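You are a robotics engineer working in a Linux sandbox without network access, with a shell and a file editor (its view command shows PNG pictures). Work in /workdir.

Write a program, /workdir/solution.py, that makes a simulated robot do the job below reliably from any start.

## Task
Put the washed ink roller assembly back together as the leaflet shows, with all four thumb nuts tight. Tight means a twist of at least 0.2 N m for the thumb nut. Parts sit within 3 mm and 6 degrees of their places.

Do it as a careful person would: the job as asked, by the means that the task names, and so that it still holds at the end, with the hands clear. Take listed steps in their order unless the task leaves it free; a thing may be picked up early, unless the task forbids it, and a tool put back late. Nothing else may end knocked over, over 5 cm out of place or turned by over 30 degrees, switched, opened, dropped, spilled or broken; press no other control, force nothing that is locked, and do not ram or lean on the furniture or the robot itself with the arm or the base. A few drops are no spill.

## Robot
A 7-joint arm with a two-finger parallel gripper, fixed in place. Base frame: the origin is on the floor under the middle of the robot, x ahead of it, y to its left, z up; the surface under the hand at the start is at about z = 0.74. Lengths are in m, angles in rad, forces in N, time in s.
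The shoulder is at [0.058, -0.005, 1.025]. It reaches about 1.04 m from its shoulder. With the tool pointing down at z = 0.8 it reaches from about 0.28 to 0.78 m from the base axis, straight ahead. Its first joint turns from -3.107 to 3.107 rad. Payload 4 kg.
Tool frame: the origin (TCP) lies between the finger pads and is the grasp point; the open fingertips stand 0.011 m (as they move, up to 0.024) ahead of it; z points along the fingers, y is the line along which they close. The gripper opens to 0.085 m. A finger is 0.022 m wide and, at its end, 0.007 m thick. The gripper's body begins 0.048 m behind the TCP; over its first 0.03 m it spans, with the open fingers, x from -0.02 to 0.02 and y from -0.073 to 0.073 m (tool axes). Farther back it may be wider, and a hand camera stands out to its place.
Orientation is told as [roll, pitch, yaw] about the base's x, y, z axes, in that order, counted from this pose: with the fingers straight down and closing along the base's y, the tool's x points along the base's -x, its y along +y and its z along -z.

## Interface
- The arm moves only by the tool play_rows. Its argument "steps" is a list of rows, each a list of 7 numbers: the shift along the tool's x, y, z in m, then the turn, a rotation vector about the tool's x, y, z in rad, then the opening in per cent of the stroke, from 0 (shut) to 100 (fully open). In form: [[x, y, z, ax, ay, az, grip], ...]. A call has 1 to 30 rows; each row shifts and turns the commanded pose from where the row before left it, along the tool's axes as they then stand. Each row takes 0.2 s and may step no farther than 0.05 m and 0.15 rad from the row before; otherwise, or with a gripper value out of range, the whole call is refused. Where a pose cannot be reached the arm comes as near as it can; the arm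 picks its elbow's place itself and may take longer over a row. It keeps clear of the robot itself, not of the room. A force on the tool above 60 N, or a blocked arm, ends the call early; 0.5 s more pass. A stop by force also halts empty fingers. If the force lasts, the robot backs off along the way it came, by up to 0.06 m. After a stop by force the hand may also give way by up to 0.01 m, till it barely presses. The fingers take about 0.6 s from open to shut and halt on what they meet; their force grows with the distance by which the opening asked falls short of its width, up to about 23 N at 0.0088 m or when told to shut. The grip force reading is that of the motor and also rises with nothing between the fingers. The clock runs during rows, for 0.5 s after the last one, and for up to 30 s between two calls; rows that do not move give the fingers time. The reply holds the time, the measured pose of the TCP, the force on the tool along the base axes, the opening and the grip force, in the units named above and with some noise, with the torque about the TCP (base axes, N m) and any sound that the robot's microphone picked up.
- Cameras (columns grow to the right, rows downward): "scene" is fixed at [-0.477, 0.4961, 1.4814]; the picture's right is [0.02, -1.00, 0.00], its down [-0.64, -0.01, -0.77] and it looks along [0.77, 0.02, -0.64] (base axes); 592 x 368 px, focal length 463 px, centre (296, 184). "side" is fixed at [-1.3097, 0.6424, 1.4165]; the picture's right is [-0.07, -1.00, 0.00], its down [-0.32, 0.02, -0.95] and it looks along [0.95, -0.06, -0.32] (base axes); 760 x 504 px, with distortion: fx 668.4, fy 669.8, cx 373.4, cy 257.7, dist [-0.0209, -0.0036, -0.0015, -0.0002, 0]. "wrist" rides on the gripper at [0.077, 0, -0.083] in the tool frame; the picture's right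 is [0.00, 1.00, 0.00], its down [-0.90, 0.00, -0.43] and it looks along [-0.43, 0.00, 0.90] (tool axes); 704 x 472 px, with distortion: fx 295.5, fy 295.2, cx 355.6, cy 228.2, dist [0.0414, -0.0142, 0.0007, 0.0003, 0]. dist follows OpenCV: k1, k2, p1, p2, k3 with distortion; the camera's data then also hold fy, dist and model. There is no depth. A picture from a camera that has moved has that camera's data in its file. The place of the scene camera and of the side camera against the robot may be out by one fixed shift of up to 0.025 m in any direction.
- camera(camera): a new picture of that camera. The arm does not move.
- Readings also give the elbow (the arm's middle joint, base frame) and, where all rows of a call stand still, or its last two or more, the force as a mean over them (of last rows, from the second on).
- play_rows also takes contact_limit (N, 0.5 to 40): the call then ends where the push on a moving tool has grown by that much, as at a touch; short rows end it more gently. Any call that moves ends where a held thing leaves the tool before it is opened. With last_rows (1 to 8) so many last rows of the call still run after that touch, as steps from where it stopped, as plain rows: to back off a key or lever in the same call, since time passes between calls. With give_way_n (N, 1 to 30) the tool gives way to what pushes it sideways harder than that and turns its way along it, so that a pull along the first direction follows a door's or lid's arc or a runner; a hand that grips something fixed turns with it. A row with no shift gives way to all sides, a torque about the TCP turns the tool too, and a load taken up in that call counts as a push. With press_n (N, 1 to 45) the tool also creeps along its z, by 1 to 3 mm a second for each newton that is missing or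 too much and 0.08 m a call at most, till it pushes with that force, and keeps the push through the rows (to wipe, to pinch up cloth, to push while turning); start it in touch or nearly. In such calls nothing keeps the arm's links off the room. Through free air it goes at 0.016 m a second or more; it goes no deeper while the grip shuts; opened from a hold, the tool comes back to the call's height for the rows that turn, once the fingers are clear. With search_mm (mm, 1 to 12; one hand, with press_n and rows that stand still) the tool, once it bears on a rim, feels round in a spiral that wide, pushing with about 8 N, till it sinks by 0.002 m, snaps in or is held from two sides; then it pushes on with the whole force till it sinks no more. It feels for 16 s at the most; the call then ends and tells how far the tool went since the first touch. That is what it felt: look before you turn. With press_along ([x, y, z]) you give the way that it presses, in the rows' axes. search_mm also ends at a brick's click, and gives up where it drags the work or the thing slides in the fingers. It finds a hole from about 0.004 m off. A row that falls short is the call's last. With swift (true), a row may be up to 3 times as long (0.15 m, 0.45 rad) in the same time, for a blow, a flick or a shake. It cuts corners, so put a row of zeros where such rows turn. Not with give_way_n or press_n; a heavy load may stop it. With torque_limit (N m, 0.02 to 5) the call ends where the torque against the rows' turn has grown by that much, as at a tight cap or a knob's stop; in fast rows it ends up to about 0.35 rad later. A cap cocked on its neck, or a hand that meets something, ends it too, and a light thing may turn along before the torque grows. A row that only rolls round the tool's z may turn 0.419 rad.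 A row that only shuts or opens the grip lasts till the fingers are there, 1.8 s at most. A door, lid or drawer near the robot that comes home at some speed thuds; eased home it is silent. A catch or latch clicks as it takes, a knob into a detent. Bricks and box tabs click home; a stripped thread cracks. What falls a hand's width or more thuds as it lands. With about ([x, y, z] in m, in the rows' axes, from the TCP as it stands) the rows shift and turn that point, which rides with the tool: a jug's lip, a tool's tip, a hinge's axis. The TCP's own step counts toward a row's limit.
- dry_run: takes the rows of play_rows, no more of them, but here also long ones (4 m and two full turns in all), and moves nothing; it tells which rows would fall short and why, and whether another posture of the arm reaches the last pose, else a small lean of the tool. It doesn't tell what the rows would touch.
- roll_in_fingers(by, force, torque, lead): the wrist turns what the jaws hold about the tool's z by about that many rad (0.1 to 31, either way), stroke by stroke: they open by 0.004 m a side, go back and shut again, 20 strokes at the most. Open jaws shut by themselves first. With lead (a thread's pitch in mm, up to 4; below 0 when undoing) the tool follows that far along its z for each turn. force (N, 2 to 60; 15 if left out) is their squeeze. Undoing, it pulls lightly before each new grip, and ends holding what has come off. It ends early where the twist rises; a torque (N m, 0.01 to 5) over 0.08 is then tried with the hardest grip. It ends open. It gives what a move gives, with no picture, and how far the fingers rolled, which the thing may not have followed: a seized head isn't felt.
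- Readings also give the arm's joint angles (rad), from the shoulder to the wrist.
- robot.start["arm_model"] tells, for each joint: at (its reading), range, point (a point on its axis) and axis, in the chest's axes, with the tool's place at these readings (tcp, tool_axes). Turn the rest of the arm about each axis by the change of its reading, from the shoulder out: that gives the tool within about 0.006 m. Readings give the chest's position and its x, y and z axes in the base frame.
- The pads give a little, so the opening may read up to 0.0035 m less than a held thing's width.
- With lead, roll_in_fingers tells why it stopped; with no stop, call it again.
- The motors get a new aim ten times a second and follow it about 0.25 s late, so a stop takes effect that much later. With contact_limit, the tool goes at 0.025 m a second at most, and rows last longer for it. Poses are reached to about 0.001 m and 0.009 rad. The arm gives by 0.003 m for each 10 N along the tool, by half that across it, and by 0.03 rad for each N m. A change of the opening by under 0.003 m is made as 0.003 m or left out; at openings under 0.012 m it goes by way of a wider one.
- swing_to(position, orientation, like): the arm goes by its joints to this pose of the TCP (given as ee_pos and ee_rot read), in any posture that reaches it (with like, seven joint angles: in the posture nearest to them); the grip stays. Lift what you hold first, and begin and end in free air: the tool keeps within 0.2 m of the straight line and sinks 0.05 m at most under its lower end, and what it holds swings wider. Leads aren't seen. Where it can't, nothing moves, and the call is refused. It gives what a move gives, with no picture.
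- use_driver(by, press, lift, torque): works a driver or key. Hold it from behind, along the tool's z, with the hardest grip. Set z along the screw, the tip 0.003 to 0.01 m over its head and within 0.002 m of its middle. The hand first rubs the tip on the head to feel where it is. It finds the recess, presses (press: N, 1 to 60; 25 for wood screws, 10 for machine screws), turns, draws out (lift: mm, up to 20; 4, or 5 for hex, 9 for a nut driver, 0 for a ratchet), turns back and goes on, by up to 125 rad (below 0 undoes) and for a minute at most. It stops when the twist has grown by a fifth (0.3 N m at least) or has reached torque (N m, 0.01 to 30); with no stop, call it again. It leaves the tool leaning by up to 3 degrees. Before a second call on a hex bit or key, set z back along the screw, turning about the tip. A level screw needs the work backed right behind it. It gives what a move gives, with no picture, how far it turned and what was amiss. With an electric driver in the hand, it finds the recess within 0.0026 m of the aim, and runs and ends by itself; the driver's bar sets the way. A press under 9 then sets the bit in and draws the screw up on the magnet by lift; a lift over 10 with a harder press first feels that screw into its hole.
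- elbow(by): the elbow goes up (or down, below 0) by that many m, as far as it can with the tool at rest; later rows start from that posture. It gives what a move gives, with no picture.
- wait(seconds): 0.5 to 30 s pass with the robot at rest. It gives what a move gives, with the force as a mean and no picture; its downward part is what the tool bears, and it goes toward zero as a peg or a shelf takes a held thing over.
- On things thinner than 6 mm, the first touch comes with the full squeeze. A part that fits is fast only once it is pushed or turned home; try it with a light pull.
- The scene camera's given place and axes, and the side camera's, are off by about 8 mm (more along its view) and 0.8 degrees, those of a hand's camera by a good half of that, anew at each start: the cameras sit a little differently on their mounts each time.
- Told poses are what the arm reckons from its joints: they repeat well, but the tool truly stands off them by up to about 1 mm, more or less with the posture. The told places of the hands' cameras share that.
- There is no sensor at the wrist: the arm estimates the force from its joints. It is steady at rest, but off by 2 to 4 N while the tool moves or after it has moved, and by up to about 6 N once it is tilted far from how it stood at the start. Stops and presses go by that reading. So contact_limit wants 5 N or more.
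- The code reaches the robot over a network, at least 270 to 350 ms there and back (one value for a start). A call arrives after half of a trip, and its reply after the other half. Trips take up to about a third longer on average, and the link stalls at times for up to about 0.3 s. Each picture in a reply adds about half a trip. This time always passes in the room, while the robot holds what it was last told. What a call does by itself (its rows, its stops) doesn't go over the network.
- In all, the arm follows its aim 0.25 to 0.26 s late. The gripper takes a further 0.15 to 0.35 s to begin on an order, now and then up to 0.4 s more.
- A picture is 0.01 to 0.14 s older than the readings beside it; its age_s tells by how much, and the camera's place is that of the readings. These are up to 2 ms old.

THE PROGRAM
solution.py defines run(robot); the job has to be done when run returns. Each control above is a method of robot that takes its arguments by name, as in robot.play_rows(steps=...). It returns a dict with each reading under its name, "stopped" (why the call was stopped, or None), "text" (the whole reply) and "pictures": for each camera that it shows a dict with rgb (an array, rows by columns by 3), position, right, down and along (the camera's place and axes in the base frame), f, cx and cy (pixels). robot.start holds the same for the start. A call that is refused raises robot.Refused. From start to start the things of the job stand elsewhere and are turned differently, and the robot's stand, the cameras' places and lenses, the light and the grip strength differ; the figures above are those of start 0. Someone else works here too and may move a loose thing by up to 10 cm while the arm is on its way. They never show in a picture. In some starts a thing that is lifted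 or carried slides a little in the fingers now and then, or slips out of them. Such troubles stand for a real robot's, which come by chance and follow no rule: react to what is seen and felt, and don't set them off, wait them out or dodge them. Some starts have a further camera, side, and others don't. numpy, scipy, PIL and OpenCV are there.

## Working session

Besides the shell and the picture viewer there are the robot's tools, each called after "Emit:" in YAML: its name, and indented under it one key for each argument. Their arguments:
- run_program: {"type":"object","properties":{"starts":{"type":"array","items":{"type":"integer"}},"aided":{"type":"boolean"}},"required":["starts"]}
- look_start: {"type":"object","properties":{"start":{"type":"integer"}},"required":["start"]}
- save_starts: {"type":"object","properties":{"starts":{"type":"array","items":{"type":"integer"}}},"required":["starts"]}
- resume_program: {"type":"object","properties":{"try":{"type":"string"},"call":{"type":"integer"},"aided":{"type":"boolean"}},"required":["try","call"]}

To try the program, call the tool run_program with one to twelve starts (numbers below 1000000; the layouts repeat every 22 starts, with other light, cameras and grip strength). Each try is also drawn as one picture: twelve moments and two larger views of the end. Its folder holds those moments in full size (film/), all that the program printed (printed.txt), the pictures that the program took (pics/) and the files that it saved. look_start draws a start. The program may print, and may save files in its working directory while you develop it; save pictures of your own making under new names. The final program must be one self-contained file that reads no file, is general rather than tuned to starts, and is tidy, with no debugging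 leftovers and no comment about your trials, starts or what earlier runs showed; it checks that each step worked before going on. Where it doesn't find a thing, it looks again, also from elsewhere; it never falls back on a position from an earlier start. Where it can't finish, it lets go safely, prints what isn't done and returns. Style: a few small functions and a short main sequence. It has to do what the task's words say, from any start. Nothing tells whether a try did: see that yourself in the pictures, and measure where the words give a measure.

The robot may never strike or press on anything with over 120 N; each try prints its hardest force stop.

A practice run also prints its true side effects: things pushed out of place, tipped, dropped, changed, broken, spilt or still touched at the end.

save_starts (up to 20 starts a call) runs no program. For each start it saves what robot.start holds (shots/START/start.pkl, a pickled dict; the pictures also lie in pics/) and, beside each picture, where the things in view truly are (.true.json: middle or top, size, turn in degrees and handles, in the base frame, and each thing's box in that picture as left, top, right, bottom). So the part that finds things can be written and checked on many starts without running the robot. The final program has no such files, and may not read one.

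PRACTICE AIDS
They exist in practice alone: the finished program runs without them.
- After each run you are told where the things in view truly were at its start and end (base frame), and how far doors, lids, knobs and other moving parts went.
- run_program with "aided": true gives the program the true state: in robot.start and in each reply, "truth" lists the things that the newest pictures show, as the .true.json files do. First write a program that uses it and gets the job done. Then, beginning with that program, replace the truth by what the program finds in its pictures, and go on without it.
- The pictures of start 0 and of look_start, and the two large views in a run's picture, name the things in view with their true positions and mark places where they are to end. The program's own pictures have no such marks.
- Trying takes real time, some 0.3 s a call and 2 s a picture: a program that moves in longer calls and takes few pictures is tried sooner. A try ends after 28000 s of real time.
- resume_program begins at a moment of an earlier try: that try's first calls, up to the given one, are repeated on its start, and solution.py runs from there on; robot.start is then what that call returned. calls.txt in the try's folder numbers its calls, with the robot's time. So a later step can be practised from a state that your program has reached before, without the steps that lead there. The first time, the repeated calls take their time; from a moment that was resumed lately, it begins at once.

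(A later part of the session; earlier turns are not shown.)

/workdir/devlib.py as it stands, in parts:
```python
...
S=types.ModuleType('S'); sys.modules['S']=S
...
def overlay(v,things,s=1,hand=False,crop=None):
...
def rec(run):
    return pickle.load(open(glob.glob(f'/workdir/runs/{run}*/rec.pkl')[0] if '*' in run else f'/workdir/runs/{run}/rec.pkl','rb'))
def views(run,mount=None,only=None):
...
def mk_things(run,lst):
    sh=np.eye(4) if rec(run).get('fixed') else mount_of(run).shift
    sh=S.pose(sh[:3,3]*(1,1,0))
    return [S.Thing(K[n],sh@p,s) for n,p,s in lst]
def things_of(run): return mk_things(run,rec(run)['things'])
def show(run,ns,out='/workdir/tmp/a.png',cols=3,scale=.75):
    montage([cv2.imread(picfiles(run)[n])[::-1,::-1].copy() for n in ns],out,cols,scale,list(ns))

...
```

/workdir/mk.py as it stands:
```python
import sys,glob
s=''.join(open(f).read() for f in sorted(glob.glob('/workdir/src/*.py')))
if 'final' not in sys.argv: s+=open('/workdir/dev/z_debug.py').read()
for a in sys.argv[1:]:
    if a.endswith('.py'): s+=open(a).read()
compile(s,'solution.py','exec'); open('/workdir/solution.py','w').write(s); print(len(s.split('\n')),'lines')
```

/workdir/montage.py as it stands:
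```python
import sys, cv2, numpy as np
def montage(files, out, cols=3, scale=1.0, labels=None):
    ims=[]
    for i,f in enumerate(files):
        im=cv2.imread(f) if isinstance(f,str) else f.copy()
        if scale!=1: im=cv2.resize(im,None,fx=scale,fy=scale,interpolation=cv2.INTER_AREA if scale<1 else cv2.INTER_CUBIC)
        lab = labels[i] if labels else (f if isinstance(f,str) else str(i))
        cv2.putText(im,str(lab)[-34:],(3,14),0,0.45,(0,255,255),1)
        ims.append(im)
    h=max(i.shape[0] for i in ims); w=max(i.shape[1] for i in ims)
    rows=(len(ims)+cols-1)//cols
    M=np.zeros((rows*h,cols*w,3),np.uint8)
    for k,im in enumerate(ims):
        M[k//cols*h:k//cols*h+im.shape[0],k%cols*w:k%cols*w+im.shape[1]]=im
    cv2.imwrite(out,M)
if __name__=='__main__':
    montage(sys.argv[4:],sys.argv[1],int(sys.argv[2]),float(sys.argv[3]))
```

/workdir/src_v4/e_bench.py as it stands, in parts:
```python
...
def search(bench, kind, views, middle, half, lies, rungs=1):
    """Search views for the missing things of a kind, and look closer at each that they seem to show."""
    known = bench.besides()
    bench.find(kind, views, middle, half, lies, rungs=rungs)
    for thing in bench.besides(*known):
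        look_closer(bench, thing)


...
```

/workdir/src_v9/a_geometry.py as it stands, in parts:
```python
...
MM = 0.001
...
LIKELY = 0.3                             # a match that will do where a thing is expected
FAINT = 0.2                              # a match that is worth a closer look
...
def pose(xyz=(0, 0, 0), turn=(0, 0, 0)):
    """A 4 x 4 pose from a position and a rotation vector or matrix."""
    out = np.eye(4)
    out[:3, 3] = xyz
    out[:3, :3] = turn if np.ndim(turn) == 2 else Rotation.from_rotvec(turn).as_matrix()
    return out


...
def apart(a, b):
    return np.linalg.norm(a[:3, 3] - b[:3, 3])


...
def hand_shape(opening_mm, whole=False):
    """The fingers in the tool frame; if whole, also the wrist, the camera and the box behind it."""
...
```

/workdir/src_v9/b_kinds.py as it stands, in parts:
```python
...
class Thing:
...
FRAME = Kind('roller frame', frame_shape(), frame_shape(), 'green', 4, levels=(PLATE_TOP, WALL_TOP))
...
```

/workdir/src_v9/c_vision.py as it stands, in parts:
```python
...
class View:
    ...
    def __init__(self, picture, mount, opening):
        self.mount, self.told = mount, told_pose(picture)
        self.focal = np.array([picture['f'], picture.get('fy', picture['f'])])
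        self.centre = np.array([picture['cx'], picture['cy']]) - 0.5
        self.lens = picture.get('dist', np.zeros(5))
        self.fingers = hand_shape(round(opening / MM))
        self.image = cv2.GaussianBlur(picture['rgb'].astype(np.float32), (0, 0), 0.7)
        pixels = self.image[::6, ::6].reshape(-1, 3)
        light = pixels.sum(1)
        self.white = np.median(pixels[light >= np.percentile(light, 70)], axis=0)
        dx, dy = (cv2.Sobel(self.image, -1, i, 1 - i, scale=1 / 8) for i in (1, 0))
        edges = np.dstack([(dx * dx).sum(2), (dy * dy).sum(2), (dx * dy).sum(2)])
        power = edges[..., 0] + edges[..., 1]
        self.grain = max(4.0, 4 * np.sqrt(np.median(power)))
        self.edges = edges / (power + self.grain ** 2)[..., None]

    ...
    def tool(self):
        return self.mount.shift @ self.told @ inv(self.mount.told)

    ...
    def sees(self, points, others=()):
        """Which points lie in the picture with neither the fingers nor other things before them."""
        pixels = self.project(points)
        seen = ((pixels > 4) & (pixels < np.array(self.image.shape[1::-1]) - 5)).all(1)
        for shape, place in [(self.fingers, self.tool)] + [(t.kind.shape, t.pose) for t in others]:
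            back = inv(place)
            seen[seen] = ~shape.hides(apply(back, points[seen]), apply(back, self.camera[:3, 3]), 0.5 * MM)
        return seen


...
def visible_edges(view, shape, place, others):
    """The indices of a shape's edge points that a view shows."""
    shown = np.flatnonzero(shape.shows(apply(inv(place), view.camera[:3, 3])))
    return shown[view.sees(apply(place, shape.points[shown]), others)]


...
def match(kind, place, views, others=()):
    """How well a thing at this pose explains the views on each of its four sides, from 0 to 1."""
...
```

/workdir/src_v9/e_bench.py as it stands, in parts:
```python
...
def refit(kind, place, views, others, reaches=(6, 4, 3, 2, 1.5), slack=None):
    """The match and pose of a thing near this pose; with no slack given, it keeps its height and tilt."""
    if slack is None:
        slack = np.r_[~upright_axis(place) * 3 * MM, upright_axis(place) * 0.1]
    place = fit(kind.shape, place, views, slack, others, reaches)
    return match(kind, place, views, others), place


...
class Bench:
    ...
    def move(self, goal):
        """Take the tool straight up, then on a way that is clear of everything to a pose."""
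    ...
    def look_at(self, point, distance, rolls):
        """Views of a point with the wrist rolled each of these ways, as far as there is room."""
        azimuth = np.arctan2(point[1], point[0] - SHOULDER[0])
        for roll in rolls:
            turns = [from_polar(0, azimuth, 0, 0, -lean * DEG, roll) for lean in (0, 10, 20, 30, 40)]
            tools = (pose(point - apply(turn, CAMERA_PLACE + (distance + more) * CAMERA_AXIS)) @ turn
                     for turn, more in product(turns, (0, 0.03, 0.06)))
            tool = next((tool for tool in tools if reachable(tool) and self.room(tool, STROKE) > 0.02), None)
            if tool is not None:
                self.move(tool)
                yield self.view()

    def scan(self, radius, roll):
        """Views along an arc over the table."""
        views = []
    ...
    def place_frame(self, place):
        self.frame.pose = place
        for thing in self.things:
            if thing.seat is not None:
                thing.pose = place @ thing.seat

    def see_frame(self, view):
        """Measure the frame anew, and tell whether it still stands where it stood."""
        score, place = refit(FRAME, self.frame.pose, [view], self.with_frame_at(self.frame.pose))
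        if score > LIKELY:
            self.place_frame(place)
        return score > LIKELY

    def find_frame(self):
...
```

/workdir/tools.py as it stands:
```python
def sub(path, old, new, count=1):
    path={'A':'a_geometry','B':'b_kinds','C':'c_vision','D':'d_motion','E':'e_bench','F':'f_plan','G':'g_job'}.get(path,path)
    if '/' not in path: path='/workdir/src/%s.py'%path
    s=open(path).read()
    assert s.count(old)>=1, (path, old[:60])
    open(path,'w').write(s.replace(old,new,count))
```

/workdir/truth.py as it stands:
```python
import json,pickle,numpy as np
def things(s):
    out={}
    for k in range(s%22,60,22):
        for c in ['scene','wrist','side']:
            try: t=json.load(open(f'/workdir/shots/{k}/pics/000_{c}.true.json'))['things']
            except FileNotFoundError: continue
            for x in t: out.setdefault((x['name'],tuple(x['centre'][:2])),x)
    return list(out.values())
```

```bash
cd /workdir; cat > t46.py <<'E'
from devlib import *
run='029_start311'; R=rec(run)
ev=[e for e in R['events'] if e[0]=='step' and e[1]<=156][-1]
things=mk_things(run,ev[3]); hold=ev[4]
V=views(run,only={157,159,162,164,166})
fr=[t for t in things if t.kind is S.FRAME][0]
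held=min([t for t in things if t.kind is S.RUBBER and t.seat is None],key=lambda t:S.apart(t.pose,V[157].tool))
rest=[t for t in things if t is not fr and t is not held]
ims=[]
for n,v in V.items():
    h=S.Thing(S.RUBBER,v.tool@hold)
    print(n,'no held %.2f'%S.match(S.FRAME,fr.pose,[v],rest),'held %.2f'%S.match(S.FRAME,fr.pose,[v],rest+[h]),'any %.2f'%S.match(S.replace(S.FRAME,colour='any'),fr.pose,[v],rest+[h]), len(S.visible_edges(v,S.FRAME.shape,fr.pose,rest)),len(S.visible_edges(v,S.FRAME.shape,fr.pose,rest+[h])))
    ims.append(overlay(v,[fr]+rest+[h]))
vs=[V[n] for n in (162,164,166)]
print(S.match(S.FRAME,fr.pose,vs,rest+[h]), S.match(S.replace(S.FRAME,colour='any'),fr.pose,vs,rest+[h]), S.refit(S.FRAME,fr.pose,vs,rest+[h],S.WIDE)[0])
montage(ims,'tmp/a.png',3,.75,list(V))
E
python t46.py
```

```text
157 no held 0.26 held 0.44 any 0.44 357 247
159 no held 0.20 held 0.31 any 0.31 158 82
162 no held 0.26 held 0.47 any 0.47 566 279
164 no held 0.26 held 0.50 any 0.50 510 242
166 no held 0.21 held 0.45 any 0.45 508 237
0.290311345168483 0.290311345168483 0.29933223315565904
```

View /workdir/tmp/a.png

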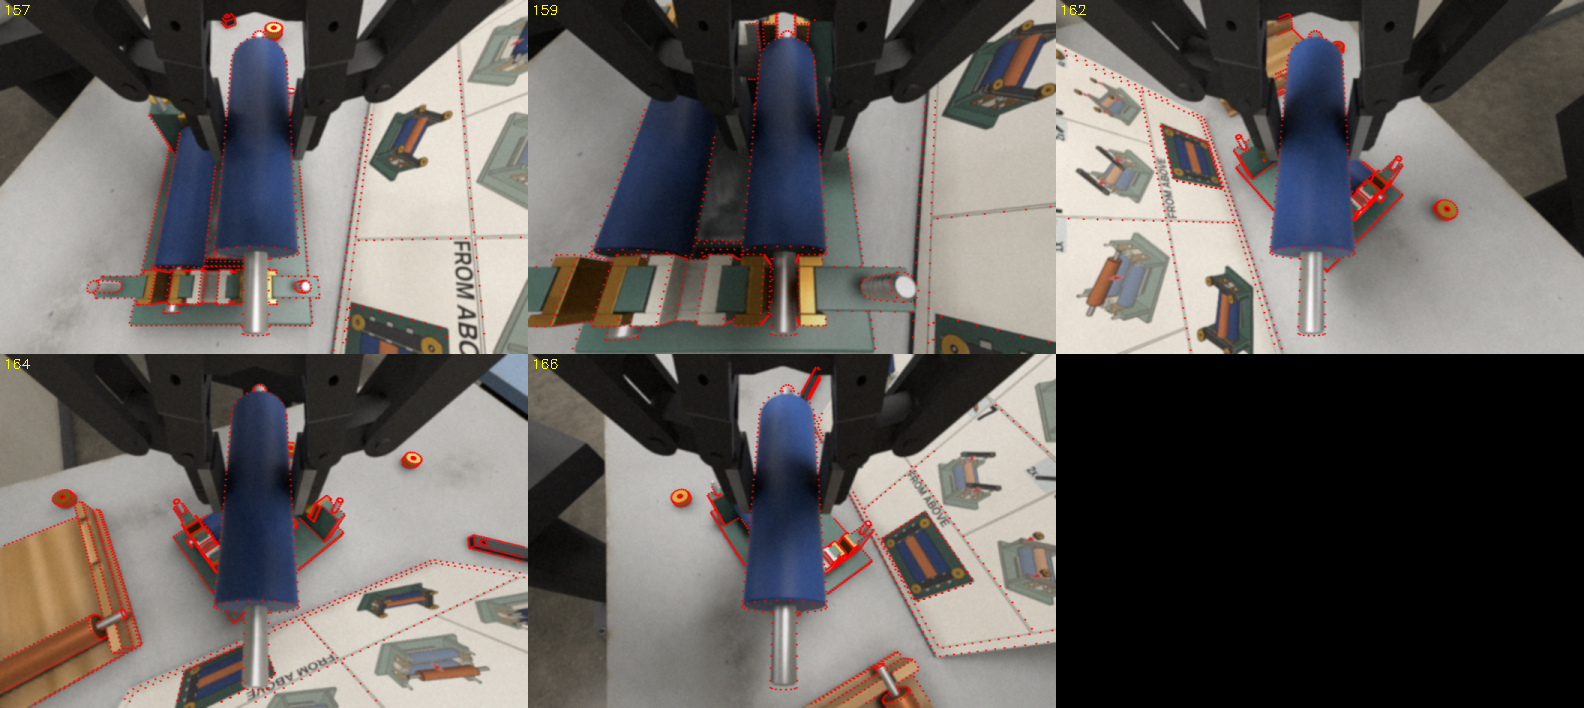

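```bash
cd /workdir; cat > t47.py <<'E'
import re,glob,collections,numpy as np
F=collections.defaultdict(list); Si=collections.defaultdict(list); See=collections.defaultdict(list); H=collections.defaultdict(list)
for d in sorted(glob.glob('runs/02[4-9]_*')+glob.glob('runs/03*')):
    try: L=open(d+'/trace.txt').read().split('\n')
    except: continue
    kind=None; prev=''; n=0
    for l in L:
        if l[:1].isdigit(): n=int(l.split()[0])
        m=re.search(r'== fit_part (.*) $',l)
        if m: kind=m[1]
        m=re.search(r'# frame .* match ([\d.]+)',l)
        if m and kind: F[kind,'lower' if 'feel' in prev else 'line' if 'held' in prev else 'check'].append((float(m[1]),d[5:]+':%d'%n))
        m=re.search(r'# sits (\w+) \[([\d. ]+)\]',l)
        if m: Si[kind].append((float(m[2].split()[0]),m[1],d[5:]+':%d'%n))
        m=re.search(r'# see (.*?) \(.* match ([\d.]+)',l)
        if m: See[m[1]].append((float(m[2]),d[5:]+':%d'%n))
        m=re.search(r'# held (.*?) shift.* match ([\d.]+)',l)
        if m: H[m[1]].append((float(m[2]),d[5:]+':%d'%n))
        if '#' in l: prev=l
for k in sorted(F): v=sorted(F[k]); print('frame',k,len(v),'med %.2f'%np.median([x[0] for x in v]),[x[0] for x in v[:5]],v[0][1])
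for k in Si: v=sorted(Si[k]); print('sits',k,len(v),'med %.2f'%np.median([x[0] for x in v]),[x[0] for x in v[:7]],sum(x[1]=='False' for x in v),'false')
for k in See: v=sorted(See[k]); print('see',k,len(v),'med %.2f'%np.median([x[0] for x in v]),[x[0] for x in v[:9]])
E
python t47.py
```

```text
frame ('bronze bearing', 'check') 184 med 0.65 [0.48, 0.48, 0.51, 0.52, 0.53] 029_start311:113
frame ('bronze bearing', 'line') 214 med 0.64 [0.48, 0.49, 0.51, 0.52, 0.52] 029_start311:108
frame ('bronze bearing', 'lower') 214 med 0.63 [0.45, 0.47, 0.48, 0.49, 0.49] 029_start311:62
frame ('copper roller', 'check') 46 med 0.59 [0.53, 0.54, 0.55, 0.56, 0.57] 029_start311:211
frame ('copper roller', 'line') 46 med 0.59 [0.53, 0.55, 0.55, 0.55, 0.56] 029_start311:206
frame ('copper roller', 'lower') 46 med 0.58 [0.5, 0.52, 0.54, 0.54, 0.55] 028_start232:287
frame ('drip pan', 'check') 47 med 0.59 [0.52, 0.52, 0.54, 0.54, 0.54] 028_start232:63
frame ('drip pan', 'line') 47 med 0.53 [0.43, 0.44, 0.47, 0.47, 0.48] 028_start232:57
frame ('drip pan', 'lower') 47 med 0.50 [0.35, 0.36, 0.37, 0.41, 0.41] 027_start228:37
frame ('keeper bar', 'check') 92 med 0.62 [0.49, 0.51, 0.52, 0.53, 0.53] 028_start220:202
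frame ('keeper bar', 'line') 92 med 0.63 [0.46, 0.47, 0.48, 0.49, 0.5] 024_start116:185
frame ('keeper bar', 'lower') 92 med 0.59 [0.46, 0.47, 0.47, 0.48, 0.49] 024_start116:187
frame ('nylon bearing', 'check') 92 med 0.63 [0.49, 0.5, 0.51, 0.53, 0.54] 029_start310:115
frame ('nylon bearing', 'line') 93 med 0.62 [0.47, 0.48, 0.52, 0.54, 0.54] 029_start310:110
frame ('nylon bearing', 'lower') 93 med 0.60 [0.46, 0.48, 0.49, 0.5, 0.5] 028_start203:114
frame ('rubber roller', 'check') 92 med 0.62 [0.5, 0.51, 0.52, 0.54, 0.55] 029_start311:192
frame ('rubber roller', 'line') 93 med 0.57 [0.4, 0.43, 0.44, 0.45, 0.45] 028_start203:125
frame ('rubber roller', 'lower') 93 med 0.52 [0.31, 0.35, 0.36, 0.37, 0.39] 029_start311:159
frame ('thumb nut', 'check') 364 med 0.56 [0.38, 0.38, 0.4, 0.4, 0.41] 027_start228:189
frame ('thumb nut', 'line') 185 med 0.55 [0.34, 0.35, 0.35, 0.35, 0.38] 028_start217:207
frame ('thumb nut', 'lower') 182 med 0.52 [0.32, 0.35, 0.36, 0.36, 0.38] 024_start116:211
sits drip pan 47 med 0.67 [0.43, 0.51, 0.54, 0.56, 0.57, 0.58, 0.59] 0 false
sits bronze bearing 184 med 0.58 [0.38, 0.4, 0.43, 0.43, 0.43, 0.44, 0.44] 0 false
sits nylon bearing 92 med 0.66 [0.55, 0.57, 0.58, 0.58, 0.59, 0.59, 0.59] 0 false
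sits rubber roller 93 med 0.56 [0.28, 0.42, 0.46, 0.46, 0.46, 0.47, 0.47] 1 false
sits copper roller 46 med 0.56 [0.47, 0.48, 0.5, 0.5, 0.5, 0.51, 0.51] 0 false
sits keeper bar 92 med 0.61 [0.47, 0.49, 0.5, 0.5, 0.51, 0.53, 0.53] 0 false
sits thumb nut 367 med 0.65 [0.0, 0.0, 0.0, 0.48, 0.52, 0.54, 0.54] 3 false
see drip pan 50 med 0.67 [0.53, 0.55, 0.56, 0.57, 0.61, 0.61, 0.61, 0.61, 0.61]
see bronze bearing 221 med 0.64 [0.0, 0.44, 0.45, 0.46, 0.47, 0.48, 0.49, 0.49, 0.51]
see nylon bearing 101 med 0.64 [0.46, 0.48, 0.51, 0.52, 0.53, 0.53, 0.54, 0.55, 0.55]
see rubber roller 96 med 0.62 [0.52, 0.53, 0.54, 0.54, 0.56, 0.56, 0.57, 0.57, 0.57]
see copper roller 48 med 0.56 [0.13, 0.47, 0.48, 0.48, 0.49, 0.5, 0.5, 0.5, 0.51]
see keeper bar 102 med 0.79 [0.59, 0.68, 0.69, 0.7, 0.7, 0.71, 0.72, 0.72, 0.72]
see thumb nut 192 med 0.70 [0.5, 0.52, 0.6, 0.6, 0.6, 0.61, 0.62, 0.62, 0.62]
```

```bash
cd /workdir; cat > t48.py <<'E'
# what does see_frame give if the frame has been shifted?
from devlib import *
import re
rng=np.random.default_rng(0); out=[]
for run in sys.argv[1:]:
    R=rec(run); L=open(f'runs/{run}/trace.txt').read().split('\n'); ns=[]; n=0; prev=''
    for l in L:
        if l[:1].isdigit(): n=int(l.split()[0])
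        if '# frame' in l and ('feel' in prev or 'held' in prev) and n>30: ns.append(n)
        if '#' in l: prev=l
    V=views(run,only=set(ns))
    for n in ns:
        if n not in V: continue
        ev=[e for e in R['events'] if e[0]=='step' and e[1]<n and e[2]=='insert'][-1]; things=mk_things(run,ev[3]); hold=ev[4]; v=V[n]
        fr=[t for t in things if t.kind is S.FRAME][0]
        loose=[t for t in things if t.seat is None and t.kind not in(S.FRAME,S.LEAFLET,S.RACK)]
        held=max(loose,key=lambda t:t.pose[2,3]-(.029 if t.kind in S.ROLLERS else 0)); held.pose=v.tool@hold
        for k in range(3):
            a=rng.uniform(0,6.3); r=rng.uniform(.02,.1); p=S.pose((r*np.cos(a),r*np.sin(a),0))@fr.pose
            others=[t if t.seat is None else S.Thing(t.kind,p@t.seat) for t in things if t is not fr]
            out.append(S.refit(S.FRAME,p,[v],others)[0])
out=np.array(out); print(len(out),np.percentile(out,[50,75,90,95,99]).round(2),[(t,(out>t).mean().round(3)) for t in(.2,.22,.25,.3)])
E
python t48.py 029_start311 029_start300 029_start305 028_start203 028_start217
```

```text
486 [0.07 0.1  0.15 0.18 0.24] [(0.2, np.float64(0.043)), (0.22, np.float64(0.023)), (0.25, np.float64(0.008)), (0.3, np.float64(0.006))]
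```

```bash
cd /workdir; python - <<'E'
from tools import sub
sub('E','''        if score > LIKELY:
            self.place_frame(place)
        return score > LIKELY
''','''        if score > FAINT:
            self.place_frame(place)
        return score > FAINT
''')
sub('C','''        self.fingers = hand_shape(round(opening / MM))
''','''        self.fingers = hand_shape(round(opening / MM))
        self.load = []          # what the fingers held, where it only stands in the way
''')
sub('C','''[(t.kind.shape, t.pose) for t in others]:''','''[(t.kind.shape, t.pose) for t in (*others, *self.load)]:''')
sub('E','''                self.move(tool)
                yield self.view()
''','''                self.move(tool)
                view = self.view()
                view.load = [] if self.held is None else [replace(self.held)]
                yield view
''')
E
grep -n "load" src/*.py | cut -c1-170; awk 'length>120' src/*.py
```

```text
src/c_vision.py:36:        self.load = []          # what the fingers held, where it only stands in the way
src/c_vision.py:69:        for shape, place in [(self.fingers, self.tool)] + [(t.kind.shape, t.pose) for t in (*others, *self.load)]:
src/e_bench.py:151:                view.load = [] if self.held is None else [replace(self.held)]
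```

```bash
cd /workdir; for r in 300 309 303 310; do echo "== $r"; awk '/^[0-9]/{n=$1} /Trouble in|# closer|== set_down|== dragged|== find_near/{print n": "$0}' runs/029_start$r/trace.txt | cut -c1-160; done; awk '/^[0-9]/{n=$1} n>=160 && n<=200' runs/029_start310/trace.txt | grep -B12 -A3 "cannot go into" | cut -c1-200 | head -40
```

```text
== 300
169:    # !! Trouble in insert the keeper bar slipped out of the fingers
169:    # == find_near keeper bar 
186:    # closer keeper bar (0.2241 0.6128 0.7396 y95.8) tilt 0  cpu 6
313:    # !! Trouble in pick the thumb nut could not be gripped
314:    # == find_near thumb nut 
331:    # closer thumb nut (0.2829 0.5362 0.7400 y115.4) tilt 0  cpu 2
== 309
402:    # !! Trouble in pick the thumb nut could not be gripped
403:    # == find_near thumb nut 
420:    # closer thumb nut (-0.1195 0.7009 0.7392 y55.8) tilt 0  cpu 2
== 303
61:    # !! Trouble in insert the bronze bearing slipped out of the fingers
61:    # == find_near bronze bearing 
78:    # closer bronze bearing (0.3214 0.4666 0.7482 y141.9) tilt 73  cpu 6
84:    # == set_down 
90:    # == find_near bronze bearing 
107:    # closer bronze bearing (0.1319 0.4135 0.7392 y149.7) tilt 0  cpu 6
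198:    # !! Trouble in insert the copper roller slipped out of the fingers
198:    # == find_near copper roller 
215:    # closer copper roller (0.6267 0.1902 0.7768 y-57.2) tilt 0  cpu 3
== 310
133:    # !! Trouble in insert the rubber roller cannot go into its seat as it is held
133:    # == set_down
134:    # !! Trouble in set_down the rubber roller slipped out of the fingers
135:    # == find_near rubber roller 
```

```bash
cd /workdir; awk '/^[0-9]/{n=$1} n>=128 && n<=150' runs/029_start310/trace.txt | grep -v "camera {" | cut -c1-220; awk '/^[0-9]/{n=$1} /cannot go into/{print n}' runs/028_start205/trace.txt
```

```text
   # frame (0.4204 0.5066 0.7397 y43.1) d(-0.6 0.0 -0.0)mm (-0.0 0.0 0.0)deg match 0.56 
   # sits True [0.5  0.22 0.16 0.08]
   # checked rubber roller 
   # == fit_part rubber roller 
   # == pick rubber roller(0.5089 0.1869 0.7687 y-30.7) lean 0
129 play_rows 16  t357 [0.51   0.1871 0.8496] F [-1.3, 0.2, 0.6] Mz -0.01 op 45.9 q3,7 0.67 -0.48 elb 1.34  
   # see rubber roller (0.5090 0.1861 0.7687 y-30.6) d(0.5 -0.6 0.0)mm (-0.0 -0.0 0.1)deg match 0.59
131 play_rows 7 {'contact_limit': 7} t362 [0.5082 0.1861 0.7852] F [-1.2, 0.2, -1.5] Mz 0.15 op 45.9 q3,7 0.59 -0.42 elb 1.31  
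   # feel short 0.4 d(-0.6 0.4 -0.4)mm (0.1 -0.2 0.2)deg
132 play_rows 1  t364 [0.508  0.1866 0.7852] F [-1.6, 0.8, -1.9] Mz 0.06 op 35.6 q3,7 0.59 -0.42 elb 1.32  ['mean force: [-1.33, -0.15, -1.56]']
133 play_rows 4  t365 [0.5088 0.1865 0.8162] F [0.1, -0.4, -2.6] Mz 0.03 op 26.3 q3,7 0.62 -0.46 elb 1.33  
   # == insert 
   # !! Trouble in insert the rubber roller cannot go into its seat as it is held
   # == set_down
134 play_rows 8  t366 [0.5082 0.1862 0.8174] F [-0.8, 0.6, -0.9] Mz 0.06 op 0.0 q3,7 0.62 -0.46 elb 1.33 stopped in row 1: the held thing left the tool; the commanded pose is now the measured one 
   # !! Trouble in set_down the rubber roller slipped out of the fingers
135 play_rows 4  t368 [0.5086 0.1864 0.8761] F [0.1, 0.3, -2.0] Mz -0.03 op 0.0 q3,7 0.67 -0.52 elb 1.36  
   # == find_near rubber roller 
136 play_rows 26  t374 [0.4719 0.2077 0.9097] F [-0.6, -0.9, -1.6] Mz -0.05 op 85.1 q3,7 -0.13 2.06 elb 1.39  
138 play_rows 12  t378 [0.527  0.226  0.9079] F [-1.0, -0.4, -1.0] Mz 0.03 op 85.1 q3,7 0.24 0.82 elb 1.37  
140 play_rows 13  t382 [0.55   0.1702 0.9094] F [0.2, 1.3, -0.5] Mz 0.13 op 85.1 q3,7 0.62 -0.36 elb 1.35  
142 play_rows 12  t386 [0.4984 0.144  0.9082] F [-0.9, 0.9, -0.7] Mz 0.12 op 85.1 q3,7 1.02 -1.56 elb 1.35  
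   # finds rack 1 [(0.5, [0.547, 0.251, 0.755], 0), (0.21, [0.575, 0.298, 0.755], 0)] cpu 2
   # find rack [('(0.5470 0.2510 0.7397 y-30.6)', 'tilt 0', 0.5)] cpu 2.1
   # finds rubber roller 1 [(0.54, [0.51, 0.187, 0.769], 0), (0.54, [0.51, 0.187, 0.769], 0)] cpu 1
   # find rubber roller [('(0.5095 0.1869 0.7687 y-30.6)', 'tilt 0', 0.54)] cpu 0.7
   # finds copper roller 1 [(0.58, [0.585, 0.315, 0.769], 0), (0.58, [0.585, 0.315, 0.769], 0)] cpu 1
   # find copper roller [('(0.5850 0.3154 0.7687 y-30.6)', 'tilt 0', 0.58)] cpu 0.5
   # finds rubber roller 1 [(0.0, [0.513, 0.184, 0.758], 0), (0.0, [0.486, 0.16, 0.758], 0)] cpu 1
   # == pick rubber roller(0.5095 0.1869 0.7687 y-30.6) lean 0
144 play_rows 13  t394 [0.5092 0.1857 0.8492] F [-0.3, -0.7, 0.6] Mz 0.09 op 46.5 q3,7 0.64 -0.50 elb 1.34  
   # see rubber roller (0.5096 0.1870 0.7687 y-30.6) d(0.1 0.1 0.0)mm (-0.0 0.0 0.0)deg match 0.59
146 play_rows 7 {'contact_limit': 7} t398 [0.5101 0.1867 0.7853] F [0.4, 0.7, -0.8] Mz 0.23 op 46.5 q3,7 0.56 -0.44 elb 1.32  
   # feel short 0.5 d(0.6 -0.0 -0.5)mm (0.1 0.2 -0.1)deg
147 play_rows 1  t401 [0.51   0.1869 0.7854] F [-1.2, 0.5, 2.2] Mz 0.2 op 35.6 q3,7 0.56 -0.44 elb 1.32  ['mean force: [-0.13, 0.18, 1.02]']
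148 play_rows 4  t402 [0.5103 0.187  0.8156] F [-0.1, -0.3, -4.8] Mz 0.13 op 35.6 q3,7 0.59 -0.48 elb 1.33  
   # == insert 
149 play_rows 16  t407 [0.4017 0.5284 0.8849] F [-0.6, 0.8, -3.4] Mz 0.0 op 35.6 q3,7 0.31 -0.11 elb 1.28  
   # held rubber roller shift (0.0 0.2 0.1) turn -0.0 match 0.55 
   # frame (0.4204 0.5069 0.7397 y43.1) d(0.2 0.2 -0.0)mm (0.0 0.0 0.0)deg match 0.51 
505
```

```bash
cd /workdir; python mk.py final; cp -r src src_v10; cp solution.py final_v10.py; python - <<'E'
import ast,re,collections
s=open('/workdir/solution.py').read(); t=ast.parse(s)
names=collections.Counter(re.findall(r'[A-Za-z_]\w*',re.sub(r'(?s)""".*?"""|#[^\n]*','',s)))
defs=[n.name for n in ast.walk(t) if isinstance(n,(ast.FunctionDef,ast.ClassDef))]+[x.id for n in t.body if isinstance(n,ast.Assign) for tg in n.targets for x in ast.walk(tg) if isinstance(x,ast.Name)]+[a.asname or a.name for n in t.body if isinstance(n,(ast.Import,ast.ImportFrom)) for a in n.names]
print('unused',[d for d in defs if names[d]<2 and not d.startswith('__')])
print('long',[i for i,l in enumerate(s.split('\n'),1) if len(l)>120])
print(re.findall(r'.*(?:print\(|open\(|truth|debug|pickle|\bstart \d|trial).*',s))
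print(sorted([(n.end_lineno-n.lineno+1,n.name) for n in ast.walk(t) if isinstance(n,ast.FunctionDef)])[-5:])
E
```

```text
1624 lines
unused []
long []
["            print(f'{trouble}; trying again')", '        print(f\'Stopped, as {trouble}. Not fitted: {", ".join(kind.name for kind, _ in steps)}.\')']
[(20, 'holds'), (20, 'pick'), (21, 'tighten'), (27, 'sweep'), (35, 'fit')]
```

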